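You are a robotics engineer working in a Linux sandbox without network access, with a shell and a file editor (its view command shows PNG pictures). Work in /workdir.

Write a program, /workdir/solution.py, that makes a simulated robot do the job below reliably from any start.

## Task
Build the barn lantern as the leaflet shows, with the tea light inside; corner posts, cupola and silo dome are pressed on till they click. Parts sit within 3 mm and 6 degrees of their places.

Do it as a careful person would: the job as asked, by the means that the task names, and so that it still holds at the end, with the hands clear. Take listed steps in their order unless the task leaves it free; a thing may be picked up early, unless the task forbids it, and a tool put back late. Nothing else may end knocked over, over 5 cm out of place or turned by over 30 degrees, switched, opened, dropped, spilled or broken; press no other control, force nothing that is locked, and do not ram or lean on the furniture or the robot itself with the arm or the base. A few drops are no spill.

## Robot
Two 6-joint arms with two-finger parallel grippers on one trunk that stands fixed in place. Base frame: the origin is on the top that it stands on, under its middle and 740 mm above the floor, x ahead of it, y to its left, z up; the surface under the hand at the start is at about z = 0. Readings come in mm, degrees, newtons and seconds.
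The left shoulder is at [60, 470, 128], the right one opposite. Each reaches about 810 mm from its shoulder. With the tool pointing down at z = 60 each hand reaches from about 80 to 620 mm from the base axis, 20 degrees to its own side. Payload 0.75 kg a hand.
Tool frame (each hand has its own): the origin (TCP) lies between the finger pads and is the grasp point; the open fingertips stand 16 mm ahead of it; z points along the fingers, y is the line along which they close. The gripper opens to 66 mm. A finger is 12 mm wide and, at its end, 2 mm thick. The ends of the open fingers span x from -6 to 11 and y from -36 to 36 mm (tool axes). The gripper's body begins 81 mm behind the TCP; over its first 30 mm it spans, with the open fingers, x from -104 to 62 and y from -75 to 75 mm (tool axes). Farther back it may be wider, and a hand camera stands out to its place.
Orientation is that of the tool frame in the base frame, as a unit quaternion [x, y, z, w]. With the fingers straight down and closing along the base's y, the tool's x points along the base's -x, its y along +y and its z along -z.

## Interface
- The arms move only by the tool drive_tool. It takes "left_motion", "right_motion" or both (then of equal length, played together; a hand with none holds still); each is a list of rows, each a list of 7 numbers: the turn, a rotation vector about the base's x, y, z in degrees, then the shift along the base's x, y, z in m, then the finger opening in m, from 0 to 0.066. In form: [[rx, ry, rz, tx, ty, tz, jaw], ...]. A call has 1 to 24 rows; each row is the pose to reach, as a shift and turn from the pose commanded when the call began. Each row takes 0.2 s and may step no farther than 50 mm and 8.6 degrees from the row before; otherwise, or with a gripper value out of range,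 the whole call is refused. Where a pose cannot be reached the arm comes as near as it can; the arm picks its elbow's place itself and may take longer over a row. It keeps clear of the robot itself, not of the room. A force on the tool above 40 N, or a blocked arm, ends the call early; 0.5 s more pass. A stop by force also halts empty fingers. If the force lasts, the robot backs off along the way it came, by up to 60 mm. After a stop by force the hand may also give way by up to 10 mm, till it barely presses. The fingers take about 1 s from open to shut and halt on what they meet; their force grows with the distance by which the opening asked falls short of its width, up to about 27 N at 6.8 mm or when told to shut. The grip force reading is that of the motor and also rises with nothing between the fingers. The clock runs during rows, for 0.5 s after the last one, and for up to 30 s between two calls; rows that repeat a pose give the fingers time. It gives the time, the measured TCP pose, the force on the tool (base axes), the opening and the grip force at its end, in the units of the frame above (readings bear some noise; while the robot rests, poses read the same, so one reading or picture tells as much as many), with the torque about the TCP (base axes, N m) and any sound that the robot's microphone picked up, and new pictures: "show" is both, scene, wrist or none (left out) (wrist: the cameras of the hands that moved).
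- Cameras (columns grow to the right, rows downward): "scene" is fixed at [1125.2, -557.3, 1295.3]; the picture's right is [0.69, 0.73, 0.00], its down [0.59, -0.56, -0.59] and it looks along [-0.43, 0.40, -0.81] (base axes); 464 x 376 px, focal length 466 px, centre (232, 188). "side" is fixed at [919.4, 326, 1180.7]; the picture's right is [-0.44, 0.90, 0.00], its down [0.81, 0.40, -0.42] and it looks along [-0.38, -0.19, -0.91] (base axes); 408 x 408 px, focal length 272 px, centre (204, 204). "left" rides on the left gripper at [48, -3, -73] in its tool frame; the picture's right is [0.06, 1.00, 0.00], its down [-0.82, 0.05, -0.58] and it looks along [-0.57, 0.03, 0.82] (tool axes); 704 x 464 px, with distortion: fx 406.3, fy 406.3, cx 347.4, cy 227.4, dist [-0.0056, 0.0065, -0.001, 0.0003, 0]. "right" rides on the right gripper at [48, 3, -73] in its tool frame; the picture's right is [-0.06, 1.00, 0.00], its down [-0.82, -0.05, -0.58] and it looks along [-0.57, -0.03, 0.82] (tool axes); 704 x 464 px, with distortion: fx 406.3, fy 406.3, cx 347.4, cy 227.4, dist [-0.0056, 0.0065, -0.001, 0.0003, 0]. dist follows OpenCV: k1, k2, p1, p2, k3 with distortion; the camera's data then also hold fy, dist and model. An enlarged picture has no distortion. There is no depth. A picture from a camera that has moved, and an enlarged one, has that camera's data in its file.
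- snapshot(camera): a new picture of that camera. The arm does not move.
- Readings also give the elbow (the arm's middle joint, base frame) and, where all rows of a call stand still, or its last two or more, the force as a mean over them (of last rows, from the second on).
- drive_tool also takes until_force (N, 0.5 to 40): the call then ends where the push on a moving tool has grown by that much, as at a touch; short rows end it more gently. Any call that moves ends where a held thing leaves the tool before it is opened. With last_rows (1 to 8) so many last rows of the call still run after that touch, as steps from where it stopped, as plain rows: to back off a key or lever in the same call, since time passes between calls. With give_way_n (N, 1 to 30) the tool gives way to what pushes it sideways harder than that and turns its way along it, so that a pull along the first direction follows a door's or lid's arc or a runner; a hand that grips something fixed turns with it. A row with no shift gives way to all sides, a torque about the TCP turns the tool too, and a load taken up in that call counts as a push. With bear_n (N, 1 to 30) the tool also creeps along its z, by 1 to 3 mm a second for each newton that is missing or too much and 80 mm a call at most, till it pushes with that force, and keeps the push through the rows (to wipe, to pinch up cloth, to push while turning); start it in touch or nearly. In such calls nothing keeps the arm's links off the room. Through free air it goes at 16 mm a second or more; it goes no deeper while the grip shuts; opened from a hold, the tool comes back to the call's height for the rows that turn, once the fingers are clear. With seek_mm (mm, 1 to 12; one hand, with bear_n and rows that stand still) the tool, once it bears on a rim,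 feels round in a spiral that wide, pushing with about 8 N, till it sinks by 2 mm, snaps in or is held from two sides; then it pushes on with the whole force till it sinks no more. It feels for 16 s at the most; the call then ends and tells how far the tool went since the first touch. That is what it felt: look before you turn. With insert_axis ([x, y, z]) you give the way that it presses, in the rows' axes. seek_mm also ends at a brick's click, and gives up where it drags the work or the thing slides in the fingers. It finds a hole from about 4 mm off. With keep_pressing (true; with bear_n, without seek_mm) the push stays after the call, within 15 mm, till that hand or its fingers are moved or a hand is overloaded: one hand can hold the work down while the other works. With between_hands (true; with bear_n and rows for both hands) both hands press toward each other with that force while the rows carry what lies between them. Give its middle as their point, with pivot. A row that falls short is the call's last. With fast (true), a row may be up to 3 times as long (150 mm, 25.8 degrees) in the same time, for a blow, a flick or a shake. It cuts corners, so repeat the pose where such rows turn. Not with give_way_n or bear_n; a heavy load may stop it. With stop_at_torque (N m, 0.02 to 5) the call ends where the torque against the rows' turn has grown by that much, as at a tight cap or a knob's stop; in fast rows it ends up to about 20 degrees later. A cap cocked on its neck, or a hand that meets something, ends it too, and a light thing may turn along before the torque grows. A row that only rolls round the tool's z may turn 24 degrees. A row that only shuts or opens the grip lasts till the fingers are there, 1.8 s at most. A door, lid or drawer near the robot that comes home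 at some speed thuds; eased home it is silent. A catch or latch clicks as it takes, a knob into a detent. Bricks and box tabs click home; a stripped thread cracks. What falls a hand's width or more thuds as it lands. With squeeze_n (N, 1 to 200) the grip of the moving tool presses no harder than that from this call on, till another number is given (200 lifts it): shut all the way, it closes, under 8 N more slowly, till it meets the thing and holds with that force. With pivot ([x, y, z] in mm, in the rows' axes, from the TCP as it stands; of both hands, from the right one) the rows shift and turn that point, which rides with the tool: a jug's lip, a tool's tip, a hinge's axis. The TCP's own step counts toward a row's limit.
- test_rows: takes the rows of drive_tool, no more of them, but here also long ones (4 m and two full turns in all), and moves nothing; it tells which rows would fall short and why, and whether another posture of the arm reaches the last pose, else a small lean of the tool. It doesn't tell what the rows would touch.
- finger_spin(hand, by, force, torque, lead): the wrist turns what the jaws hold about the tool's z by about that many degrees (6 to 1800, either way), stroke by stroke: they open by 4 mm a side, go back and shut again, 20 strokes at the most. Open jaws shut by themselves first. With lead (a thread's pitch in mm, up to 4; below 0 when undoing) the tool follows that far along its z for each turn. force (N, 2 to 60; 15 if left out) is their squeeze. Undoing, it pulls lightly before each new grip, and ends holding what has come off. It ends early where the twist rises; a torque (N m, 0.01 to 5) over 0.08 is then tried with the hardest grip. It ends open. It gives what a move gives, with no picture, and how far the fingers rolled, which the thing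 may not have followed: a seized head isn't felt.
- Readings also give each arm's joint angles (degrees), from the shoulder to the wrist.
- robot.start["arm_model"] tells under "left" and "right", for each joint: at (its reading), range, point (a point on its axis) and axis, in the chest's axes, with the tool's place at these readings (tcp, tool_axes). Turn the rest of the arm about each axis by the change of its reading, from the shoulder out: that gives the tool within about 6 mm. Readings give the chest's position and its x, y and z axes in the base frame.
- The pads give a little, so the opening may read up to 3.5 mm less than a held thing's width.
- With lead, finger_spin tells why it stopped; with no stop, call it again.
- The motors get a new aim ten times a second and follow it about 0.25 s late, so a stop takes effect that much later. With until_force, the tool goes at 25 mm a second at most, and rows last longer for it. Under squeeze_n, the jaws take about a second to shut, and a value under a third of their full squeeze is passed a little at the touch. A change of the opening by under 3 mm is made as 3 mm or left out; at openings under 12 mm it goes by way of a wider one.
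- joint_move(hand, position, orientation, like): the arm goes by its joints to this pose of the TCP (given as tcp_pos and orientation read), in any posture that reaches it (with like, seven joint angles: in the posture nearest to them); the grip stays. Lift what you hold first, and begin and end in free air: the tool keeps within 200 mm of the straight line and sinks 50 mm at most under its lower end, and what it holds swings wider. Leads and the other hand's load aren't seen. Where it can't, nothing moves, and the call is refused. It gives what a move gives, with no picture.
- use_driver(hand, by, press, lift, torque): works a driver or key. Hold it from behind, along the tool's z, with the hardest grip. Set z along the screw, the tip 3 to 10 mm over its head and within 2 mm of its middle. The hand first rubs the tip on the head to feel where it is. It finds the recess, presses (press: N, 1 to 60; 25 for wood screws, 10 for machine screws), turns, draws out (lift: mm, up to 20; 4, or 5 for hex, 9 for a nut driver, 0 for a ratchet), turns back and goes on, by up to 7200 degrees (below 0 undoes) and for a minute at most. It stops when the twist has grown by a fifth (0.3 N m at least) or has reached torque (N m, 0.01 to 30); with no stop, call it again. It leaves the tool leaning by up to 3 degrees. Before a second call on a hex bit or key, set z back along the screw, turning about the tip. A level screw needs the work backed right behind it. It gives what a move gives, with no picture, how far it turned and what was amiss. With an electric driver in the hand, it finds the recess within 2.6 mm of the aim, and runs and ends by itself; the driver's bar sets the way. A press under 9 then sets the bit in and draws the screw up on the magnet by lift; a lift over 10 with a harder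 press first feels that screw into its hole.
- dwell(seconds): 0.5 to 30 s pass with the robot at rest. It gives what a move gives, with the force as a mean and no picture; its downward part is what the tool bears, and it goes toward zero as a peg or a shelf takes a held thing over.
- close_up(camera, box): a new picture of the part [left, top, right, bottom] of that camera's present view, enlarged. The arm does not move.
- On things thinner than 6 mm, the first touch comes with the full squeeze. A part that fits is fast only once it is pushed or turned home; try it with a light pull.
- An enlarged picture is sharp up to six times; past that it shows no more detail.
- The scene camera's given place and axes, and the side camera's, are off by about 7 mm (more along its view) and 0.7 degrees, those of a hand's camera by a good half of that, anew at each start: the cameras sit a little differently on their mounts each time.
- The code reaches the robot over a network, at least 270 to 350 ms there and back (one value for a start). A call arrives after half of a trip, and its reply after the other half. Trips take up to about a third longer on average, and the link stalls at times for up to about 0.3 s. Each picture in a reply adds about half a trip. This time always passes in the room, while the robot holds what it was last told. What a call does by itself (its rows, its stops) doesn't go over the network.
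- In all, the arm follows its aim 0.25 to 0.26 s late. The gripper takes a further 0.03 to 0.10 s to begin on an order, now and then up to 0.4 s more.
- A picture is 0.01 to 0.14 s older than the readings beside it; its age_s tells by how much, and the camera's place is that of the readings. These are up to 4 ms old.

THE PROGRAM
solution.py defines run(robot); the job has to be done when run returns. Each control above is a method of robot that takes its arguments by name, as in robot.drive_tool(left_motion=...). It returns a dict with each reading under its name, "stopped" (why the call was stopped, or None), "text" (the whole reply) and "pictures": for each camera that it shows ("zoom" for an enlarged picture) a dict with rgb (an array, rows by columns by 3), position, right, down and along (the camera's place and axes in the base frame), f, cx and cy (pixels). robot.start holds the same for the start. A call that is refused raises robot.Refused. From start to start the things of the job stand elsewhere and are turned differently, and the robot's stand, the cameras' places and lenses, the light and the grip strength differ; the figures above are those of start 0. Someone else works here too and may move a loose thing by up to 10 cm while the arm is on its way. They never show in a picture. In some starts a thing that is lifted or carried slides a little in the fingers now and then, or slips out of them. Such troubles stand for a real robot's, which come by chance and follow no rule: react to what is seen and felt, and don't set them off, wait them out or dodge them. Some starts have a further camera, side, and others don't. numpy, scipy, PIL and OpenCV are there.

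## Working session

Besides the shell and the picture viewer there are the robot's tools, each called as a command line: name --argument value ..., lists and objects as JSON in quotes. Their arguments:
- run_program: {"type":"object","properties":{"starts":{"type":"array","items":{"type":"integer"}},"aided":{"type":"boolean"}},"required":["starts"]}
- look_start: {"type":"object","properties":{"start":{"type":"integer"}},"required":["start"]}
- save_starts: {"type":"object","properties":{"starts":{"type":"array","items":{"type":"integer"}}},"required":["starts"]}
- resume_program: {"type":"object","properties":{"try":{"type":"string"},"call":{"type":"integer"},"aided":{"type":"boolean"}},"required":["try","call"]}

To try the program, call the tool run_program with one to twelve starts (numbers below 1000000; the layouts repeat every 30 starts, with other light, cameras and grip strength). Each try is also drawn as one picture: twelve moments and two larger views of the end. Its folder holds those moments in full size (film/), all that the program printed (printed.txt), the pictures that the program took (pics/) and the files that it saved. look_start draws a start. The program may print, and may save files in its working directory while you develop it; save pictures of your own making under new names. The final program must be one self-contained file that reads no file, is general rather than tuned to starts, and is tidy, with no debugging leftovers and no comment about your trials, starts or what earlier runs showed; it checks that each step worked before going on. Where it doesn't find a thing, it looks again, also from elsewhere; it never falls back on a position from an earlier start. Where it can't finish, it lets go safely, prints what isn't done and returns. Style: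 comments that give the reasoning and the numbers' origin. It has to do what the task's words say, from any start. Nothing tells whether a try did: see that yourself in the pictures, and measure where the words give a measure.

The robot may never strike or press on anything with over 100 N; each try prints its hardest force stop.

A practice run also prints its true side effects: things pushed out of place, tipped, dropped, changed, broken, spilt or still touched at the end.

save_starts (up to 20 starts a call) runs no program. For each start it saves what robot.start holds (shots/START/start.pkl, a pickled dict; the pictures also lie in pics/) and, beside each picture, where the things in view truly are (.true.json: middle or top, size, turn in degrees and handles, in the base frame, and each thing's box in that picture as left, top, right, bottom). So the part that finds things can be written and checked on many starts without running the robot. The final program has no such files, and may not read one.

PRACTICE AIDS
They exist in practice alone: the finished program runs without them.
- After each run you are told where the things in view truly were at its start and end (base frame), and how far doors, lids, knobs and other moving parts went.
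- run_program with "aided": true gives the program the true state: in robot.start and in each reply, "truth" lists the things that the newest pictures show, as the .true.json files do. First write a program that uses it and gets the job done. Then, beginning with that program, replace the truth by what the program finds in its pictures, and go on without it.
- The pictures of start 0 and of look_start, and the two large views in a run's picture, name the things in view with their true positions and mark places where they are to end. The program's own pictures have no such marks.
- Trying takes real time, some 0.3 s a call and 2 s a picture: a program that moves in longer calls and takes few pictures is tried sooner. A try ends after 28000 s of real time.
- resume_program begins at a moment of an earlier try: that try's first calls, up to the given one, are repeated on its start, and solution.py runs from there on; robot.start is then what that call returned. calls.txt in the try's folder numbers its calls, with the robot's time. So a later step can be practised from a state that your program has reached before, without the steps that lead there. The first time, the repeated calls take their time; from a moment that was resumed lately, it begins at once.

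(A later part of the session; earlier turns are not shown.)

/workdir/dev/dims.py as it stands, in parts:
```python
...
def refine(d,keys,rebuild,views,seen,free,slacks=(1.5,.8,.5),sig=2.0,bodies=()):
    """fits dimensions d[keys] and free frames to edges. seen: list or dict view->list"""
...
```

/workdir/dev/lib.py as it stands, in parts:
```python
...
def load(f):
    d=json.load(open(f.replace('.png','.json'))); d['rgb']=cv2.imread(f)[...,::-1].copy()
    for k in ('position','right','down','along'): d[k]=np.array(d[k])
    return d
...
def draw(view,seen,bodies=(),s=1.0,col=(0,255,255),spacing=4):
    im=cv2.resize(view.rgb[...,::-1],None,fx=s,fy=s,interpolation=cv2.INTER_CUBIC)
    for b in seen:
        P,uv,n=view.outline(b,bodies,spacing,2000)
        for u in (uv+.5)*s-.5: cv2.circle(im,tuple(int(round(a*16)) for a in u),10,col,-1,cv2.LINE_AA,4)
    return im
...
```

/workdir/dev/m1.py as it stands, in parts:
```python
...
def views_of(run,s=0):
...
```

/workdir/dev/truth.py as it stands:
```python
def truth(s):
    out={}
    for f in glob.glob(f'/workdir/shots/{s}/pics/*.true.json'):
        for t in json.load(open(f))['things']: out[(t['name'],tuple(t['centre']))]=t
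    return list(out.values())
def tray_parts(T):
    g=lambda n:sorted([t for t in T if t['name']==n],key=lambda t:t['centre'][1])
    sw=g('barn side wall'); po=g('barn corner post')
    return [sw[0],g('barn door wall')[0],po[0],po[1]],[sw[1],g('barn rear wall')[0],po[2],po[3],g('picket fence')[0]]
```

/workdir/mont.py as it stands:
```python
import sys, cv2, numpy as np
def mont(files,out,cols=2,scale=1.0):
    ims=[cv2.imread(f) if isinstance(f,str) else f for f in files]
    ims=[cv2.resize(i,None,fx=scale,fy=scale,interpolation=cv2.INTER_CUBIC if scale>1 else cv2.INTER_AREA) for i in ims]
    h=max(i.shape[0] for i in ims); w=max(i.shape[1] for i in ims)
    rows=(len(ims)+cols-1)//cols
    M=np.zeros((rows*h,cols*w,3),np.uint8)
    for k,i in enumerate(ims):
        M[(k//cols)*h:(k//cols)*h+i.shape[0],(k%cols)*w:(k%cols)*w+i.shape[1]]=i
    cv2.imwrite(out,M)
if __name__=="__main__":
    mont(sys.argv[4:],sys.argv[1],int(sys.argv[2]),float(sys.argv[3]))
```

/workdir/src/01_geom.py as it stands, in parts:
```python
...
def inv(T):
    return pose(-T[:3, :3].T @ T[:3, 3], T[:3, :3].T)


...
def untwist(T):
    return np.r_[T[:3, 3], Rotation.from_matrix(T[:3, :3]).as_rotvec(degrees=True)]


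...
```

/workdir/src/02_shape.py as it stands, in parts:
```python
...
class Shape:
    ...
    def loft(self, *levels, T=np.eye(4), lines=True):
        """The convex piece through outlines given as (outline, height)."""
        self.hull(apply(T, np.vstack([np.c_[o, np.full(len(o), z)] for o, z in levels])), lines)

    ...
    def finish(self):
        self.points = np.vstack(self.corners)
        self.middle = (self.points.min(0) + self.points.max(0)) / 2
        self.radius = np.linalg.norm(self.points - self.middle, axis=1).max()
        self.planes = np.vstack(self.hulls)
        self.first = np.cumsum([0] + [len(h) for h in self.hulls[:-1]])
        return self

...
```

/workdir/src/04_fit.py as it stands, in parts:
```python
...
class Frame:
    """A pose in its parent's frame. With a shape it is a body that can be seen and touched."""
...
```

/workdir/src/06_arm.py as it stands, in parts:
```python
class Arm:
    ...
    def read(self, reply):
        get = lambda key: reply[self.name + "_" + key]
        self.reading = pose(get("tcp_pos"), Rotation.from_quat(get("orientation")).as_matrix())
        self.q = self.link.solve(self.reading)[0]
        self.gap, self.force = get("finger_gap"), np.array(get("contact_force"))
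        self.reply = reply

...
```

View /workdir/tmp/a.png

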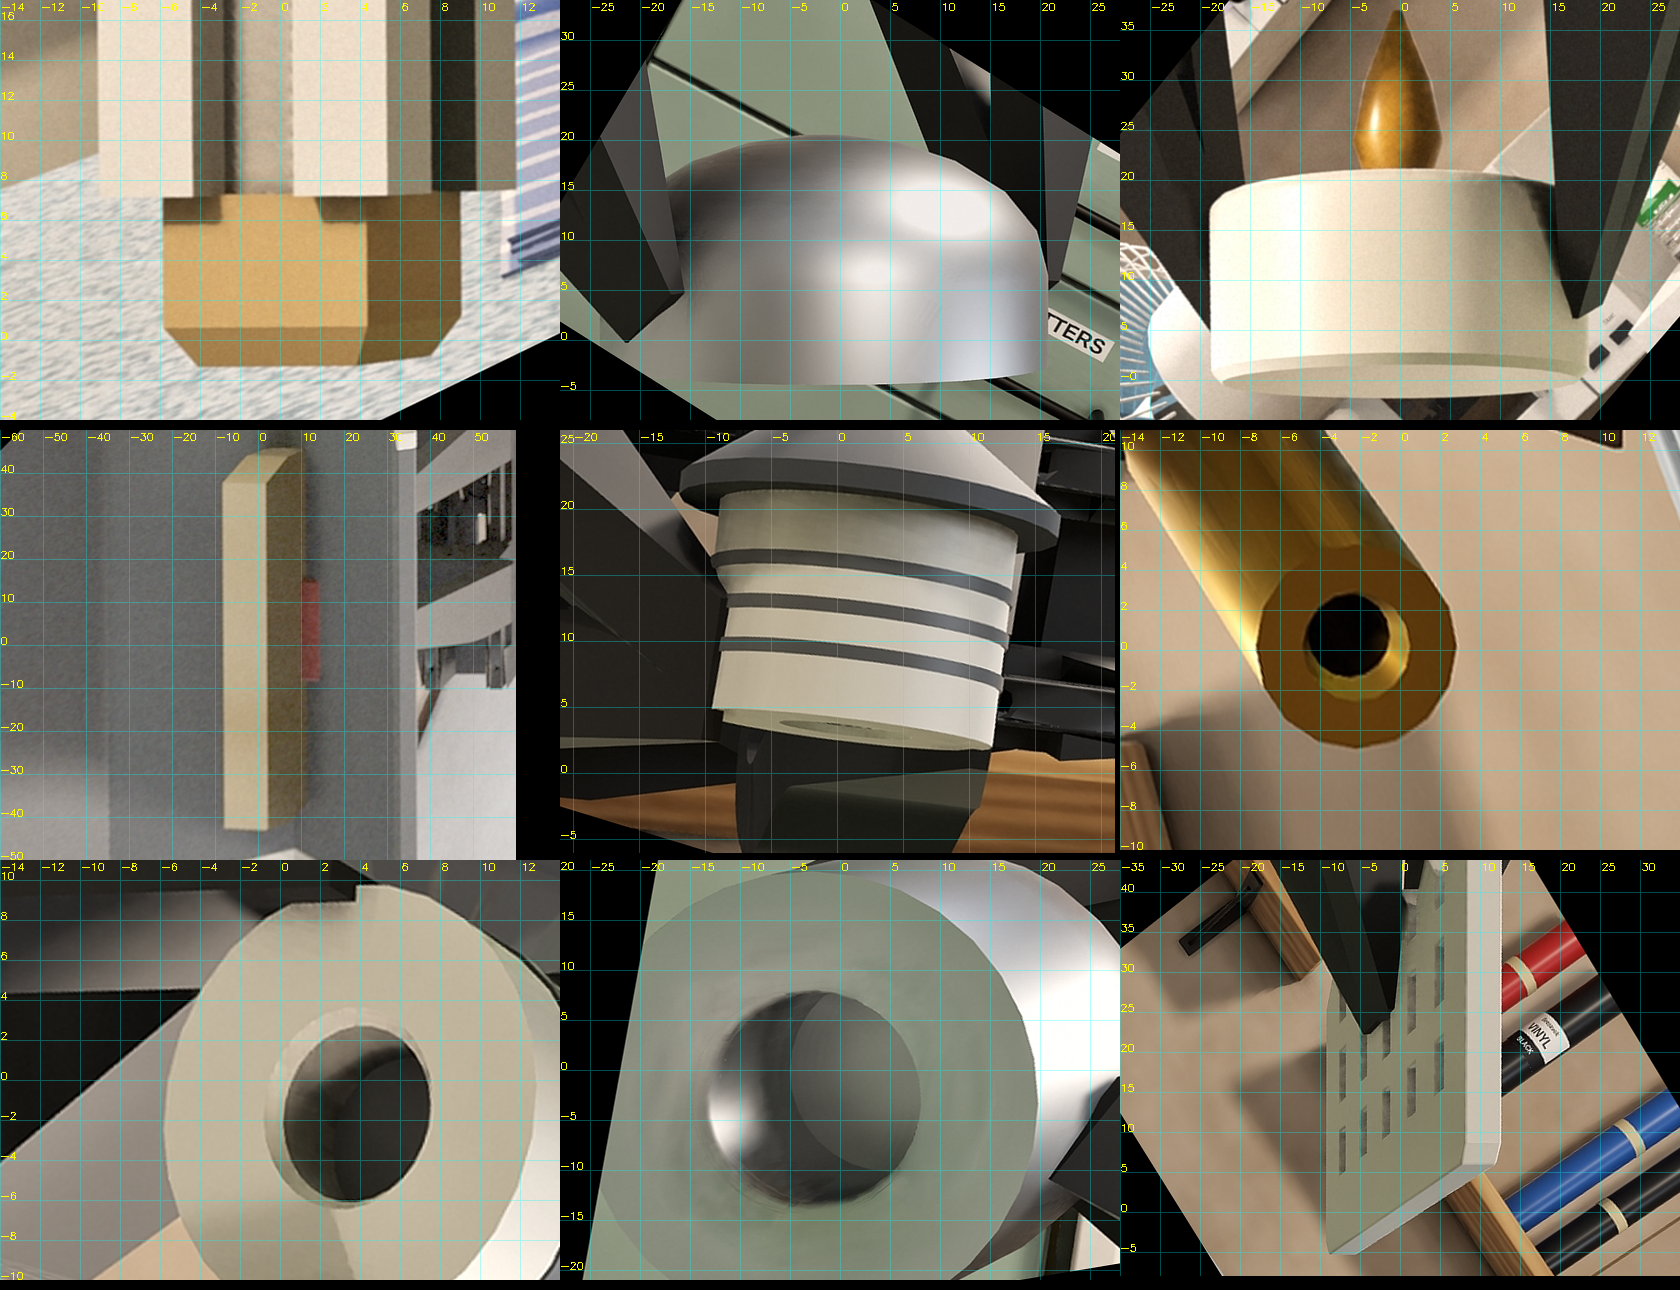

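```bash
cd /workdir
python3 mont.py tmp/a.png 4 .85 shots/{1,2,3,4,5,6,7,8,9,10,12,15}/pics/000_scene.png; python3 - <<'E'
exec(open('dev/lib.py').read()); exec(open('dev/truth.py').read())
for s in range(20):
    S=pickle.load(open(f'shots/{s}/start.pkl','rb')); print(s,[(c,p['position'].round(),round(p['f']),p['rgb'].shape[1::-1]) for c,p in S['pictures'].items() if c in('scene','side')],np.round(S['left_tcp_pos']),np.round(S['right_tcp_pos']),[(t['centre'],t['yaw']) for t in truth(s) if 'leaf' in t['name']])
E
```

```text
0 [('scene', array([1125., -557., 1295.]), 466, (464, 376)), ('side', array([ 919.,  326., 1181.]), 272, (408, 408))] [327. 717. 235.] [ 318. -152.  241.] []
1 [('scene', array([1166., -600., 1059.]), 476, (464, 376)), ('side', array([ 924.,  267., 1324.]), 325, (408, 408))] [330. 714. 235.] [ 321. -722.  200.] []
2 [('scene', array([ 755., -700.,  724.]), 400, (464, 376)), ('side', array([ 822.,  218., 1220.]), 304, (408, 408))] [273. 763. 251.] [345. -62. 210.] []
3 [('scene', array([1003., -838.,  784.]), 393, (464, 376)), ('side', array([ 957.,  -22., 1160.]), 340, (408, 408))] [293. 199. 270.] [ 365. -666.  204.] []
4 [('scene', array([ 934.,  656., 1037.]), 516, (464, 376)), ('side', array([1009.,  293., 1527.]), 377, (408, 408))] [336. 706. 201.] [ 328. -126.  212.] []
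5 [('scene', array([1048.,  415.,  976.]), 395, (464, 376)), ('side', array([ 836., -189., 1206.]), 301, (408, 408))] [313. 164. 251.] [ 356. -679.  201.] []
6 [('scene', array([986., 300., 780.]), 401, (464, 376)), ('side', array([ 621., -293., 1031.]), 374, (408, 408))] [347.  58. 210.] [ 306. -176.  251.] []
7 [('scene', array([760., 738., 797.]), 428, (464, 376)), ('side', array([ 922.,   69., 1186.]), 371, (408, 408))] [328. 129. 212.] [ 334. -710.  254.] []
8 [('scene', array([1177., -559.,  868.]), 355, (464, 376)), ('side', array([ 726.,  101., 1232.]), 493, (408, 408))] [311. 281. 274.] [ 387. -628.  203.] []
9 [('scene', array([1033.,  314.,  882.]), 379, (464, 376)), ('side', array([ 614., -104., 1102.]), 343, (408, 408))] [336. 110. 252.] [ 370. -191.  212.] []
10 [('scene', array([1346.,  701.,  686.]), 317, (464, 376)), ('side', array([ 949.,  290., 1176.]), 275, (408, 408))] [317. 728. 252.] [ 319. -150.  212.] [([216.0, 34.0, 133.0], 77.0)]
11 [('scene', array([ 951., -388.,  988.]), 356, (464, 376)), ('side', array([ 892.,  211., 1180.]), 293, (408, 408))] [313. 730. 202.] [ 326. -131.  211.] []
12 [('scene', array([1037., -428.,  819.]), 419, (464, 376)), ('side', array([ 865.,   79., 1145.]), 317, (408, 408))] [308. 734. 200.] [ 334. -108.  211.] [([170.0, 29.0, 133.0], 95.0)]
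13 [('scene', array([1512., -864.,  947.]), 483, (464, 376)), ('side', array([1096., -195., 1504.]), 433, (408, 408))] [370. 194. 212.] [ 362. -671.  200.] []
14 [('scene', array([ 953., -563.,  960.]), 495, (464, 376)), ('side', array([ 843.,   46., 1228.]), 418, (408, 408))] [351. 686. 206.] [ 346. -234.  238.] []
15 [('scene', array([ 901., -867.,  768.]), 417, (464, 376)), ('side', array([ 961., -135., 1180.]), 320, (408, 408))] [416. 316. 236.] [ 388. -625.  204.] []
16 [('scene', array([ 1034., -1161.,  1014.]), 516, (464, 376)), ('side', array([ 824.,   33., 1285.]), 325, (408, 408))] [402. 307. 248.] [ 364. -670.  240.] []
17 [('scene', array([ 801., -721.,  806.]), 462, (464, 376)), ('side', array([ 692.,  119., 1246.]), 292, (408, 408))] [339. 703. 203.] [ 317. -153.  212.] []
18 [('scene', array([1032., -394.,  747.]), 490, (464, 376)), ('side', array([ 863.,  162., 1041.]), 396, (408, 408))] [311. 281. 294.] [348. -52. 210.] []
19 [('scene', array([1018., -878.,  772.]), 390, (464, 376)), ('side', array([ 856.,  166., 1204.]), 381, (408, 408))] [346. 234. 212.] [ 363. -670.  201.] []
```

View /workdir/tmp/a.png

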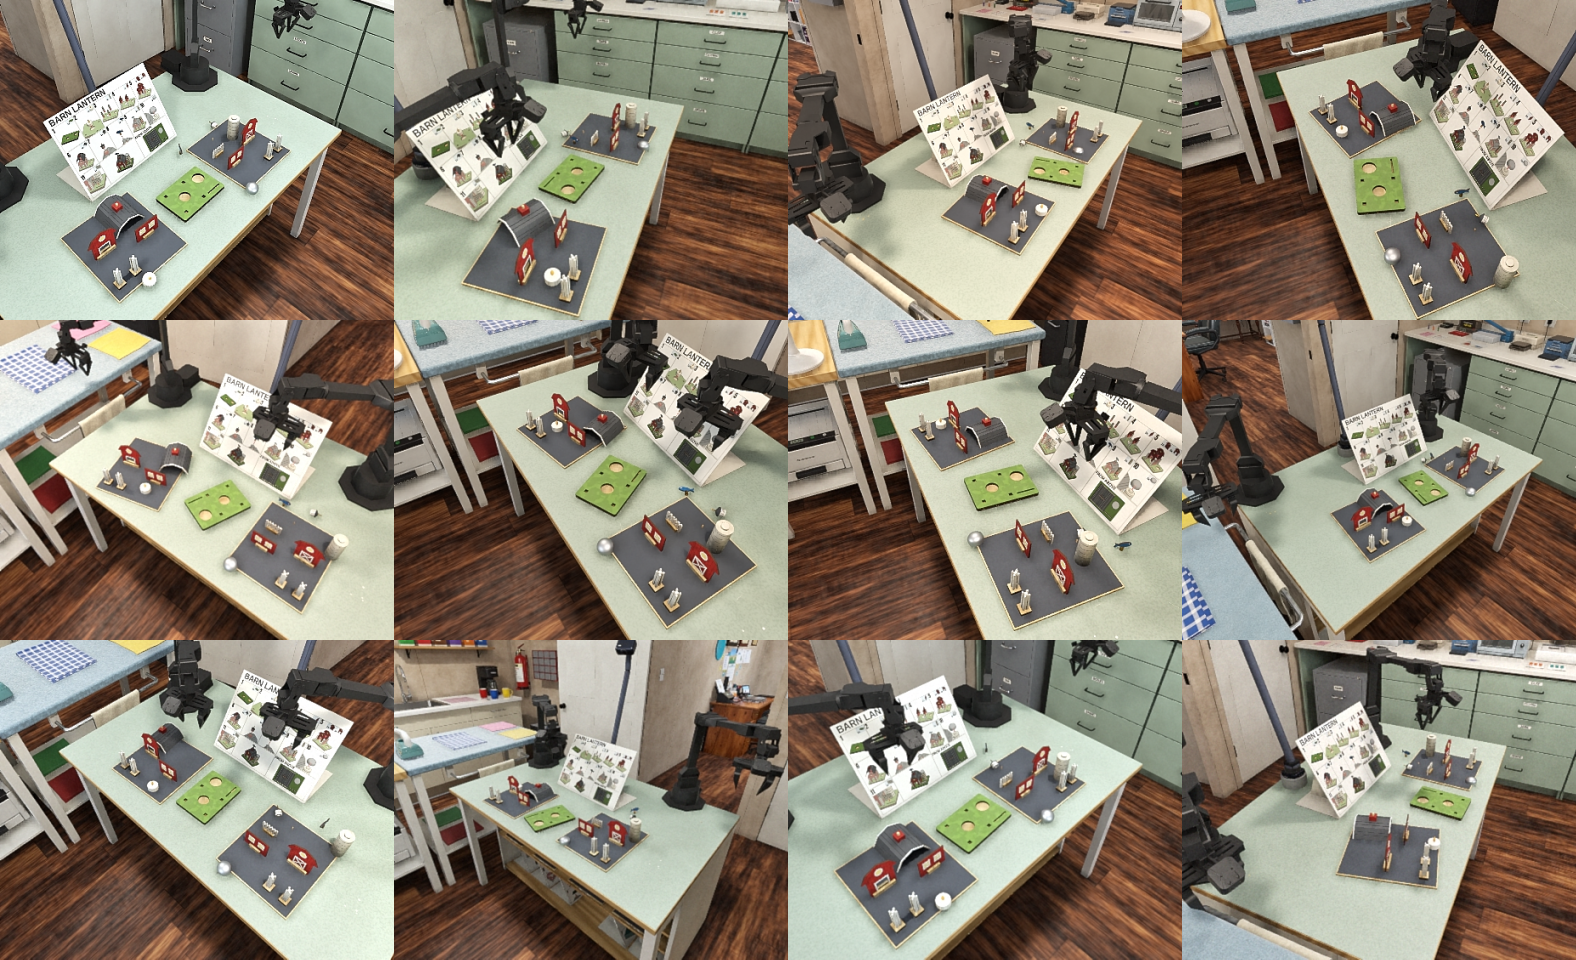

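```bash
cd /workdir; cat > tmp/t.py <<'E'
exec(open('dev/m1.py').read()); exec(open('dev/dims.py').read())
L,V=views_of('data/m1'); ims=[]
def fingers(d,gap):
    s=Shape()
    for sg in (1,-1):
        r=lambda x0,x1,y0,y1,y2:np.array([(x0,y0),(x1,y0),(x1,y1),(x0,y2)])*(1,sg)+(0,sg*gap/2)
        s.loft((r(d['x0'],d['x1'],d['y0'],d['y1'],d['y1']),d['z']),(r(d['X0'],d['X1'],d['Y0'],d['Y1'],d['Y1']),-18))
    s.lines=s.lines[s.lines[:,[2,5]].max(1)>0]; s.lines[:,12]=0
    return s.finish()
d=dict(x0=-2,x1=8.3,y0=-.7,y1=1,z=16,X0=-18,X1=22,Y0=1.7,Y1=19)
seen={};B=[];cams={}
for i in (60,62,64,65,66,69,74,76,78,79,80,83):
    v=V[i]; cams.setdefault(v.hand,Frame(v.camera.local.copy())); v.camera=cams[v.hand]; b=Frame(np.eye(4)); b.gap=v.e[v.hand+'_finger_gap']; seen[v]=[b]; B.append(b)
fr={c:[.4,.4,.6,.05,.05,.05] for c in cams.values()}; c0={h:c.local.copy() for h,c in cams.items()}
off=Frame(np.eye(4)); fr[off]=[1,1,1,.001,.001,.001]
for i in (93,98,104,110):
    v=V[i]; b=Frame(v.tools['right'],off); b.gap=v.e['right_finger_gap']; seen[v]=[b]; B.append(b)
def rb():
    for b in B: b.shape=fingers(d,b.gap)
rb(); refine(d,list(d),rb,list(seen),seen,fr,slacks=(2,1,.5,.3))
print({h:untwist(inv(c0[h])@c.local) for h,c in cams.items()},off.local[:3,3])
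mont([draw(V[i],seen[V[i]]) for i in (60,66,80,93,98,110)],'tmp/a.png',3,.75)
E
time python3 tmp/t.py
```

```text
median px 0.43025162908045217 2385 {'x0': -2.58, 'x1': 7.42, 'y0': -0.14, 'y1': -0.14, 'z': 16.25, 'X0': -16.14, 'X1': 21.9, 'Y0': 3.72, 'Y1': 19.15}
{'left': array([-0.28,  0.39,  0.86, -0.04,  0.06,  0.14]), 'right': array([-0.13,  0.8 ,  1.36,  0.04, -0.09,  0.18])} [-0.34  0.23  0.31]
real	0m11.618s
user	0m13.193s
sys	0m0.483s
```

View /workdir/tmp/a.png

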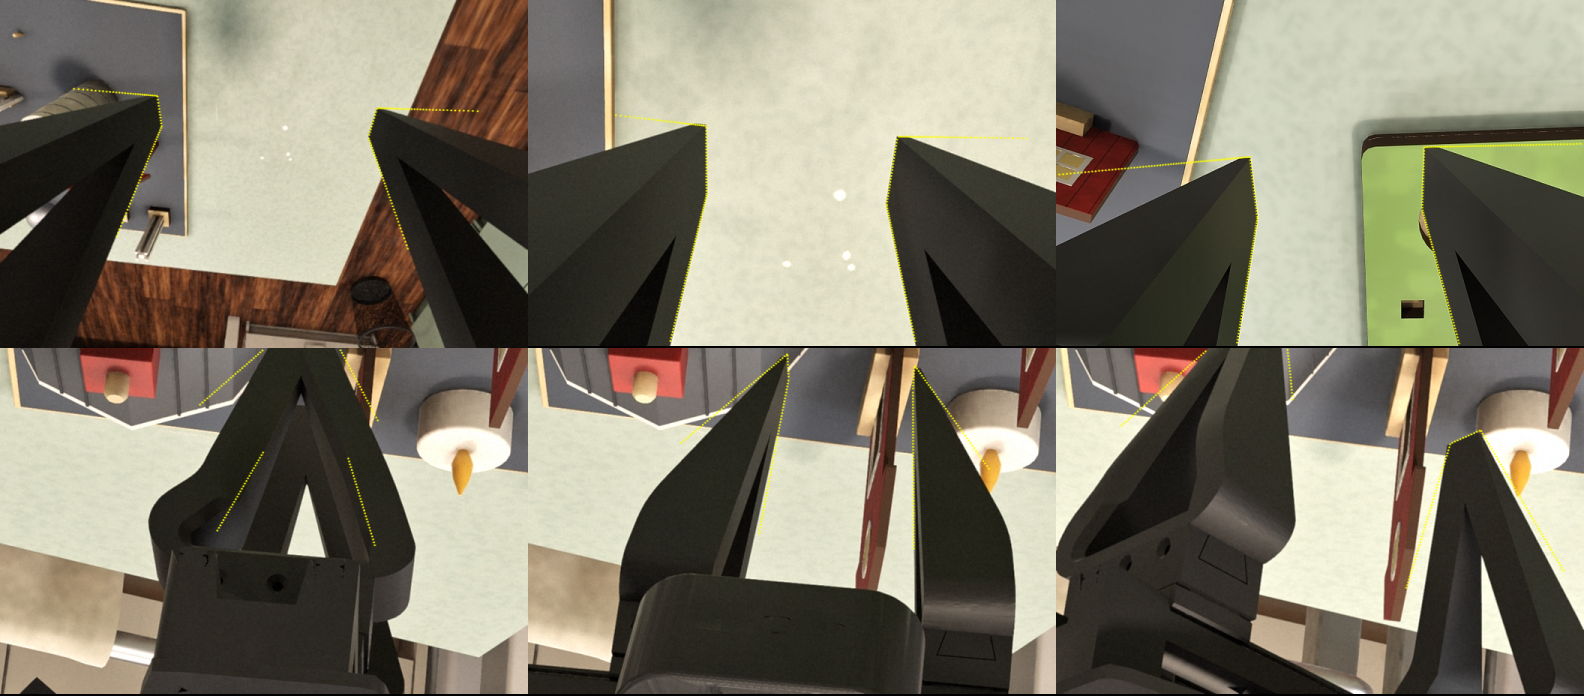

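```bash
cd /workdir; python3 - <<'E'
s=open('tmp/t.py').read()
s=s.replace("r=lambda x0,x1,y0,y1,y2:np.array([(x0,y0),(x1,y0),(x1,y1),(x0,y2)])","r=lambda x0,x1,y0,y1,a,b:np.array([(x0,y0),(x1,y0),(b,y1),(a,y1)])")
s=s.replace("d['y1'],d['y1'])","d['y1'],d['x0'],d['x1'])").replace("d['Y1'],d['Y1'])","d['Y1'],d['A'],d['B'])")
s=s.replace("d=dict(x0=-2,x1=8.3,y0=-.7,y1=1,z=16,X0=-18,X1=22,Y0=1.7,Y1=19)","d=dict(x0=-2.5,x1=7.5,y0=-.2,y1=1.3,z=16,X0=-15,X1=18.5,Y0=3,Y1=17,A=-14,B=18)")
open('tmp/t.py','w').write(s)
E
time python3 tmp/t.py
```

```text
median px 0.26845119761152053 3264 {'x0': -1.33, 'x1': 8.72, 'y0': -0.08, 'y1': 1.45, 'z': 16.04, 'X0': -13.51, 'X1': 14.91, 'Y0': 3.31, 'Y1': 16.72, 'A': -14.29, 'B': 15.43}
{'left': array([-0.19, -0.25, -0.42,  0.03,  0.06, -0.02]), 'right': array([-0.3 , -0.22,  0.21, -0.  , -0.05,  0.2 ])} [-0.51  1.2   0.77]
real	0m18.031s
user	0m20.783s
sys	0m0.330s
```

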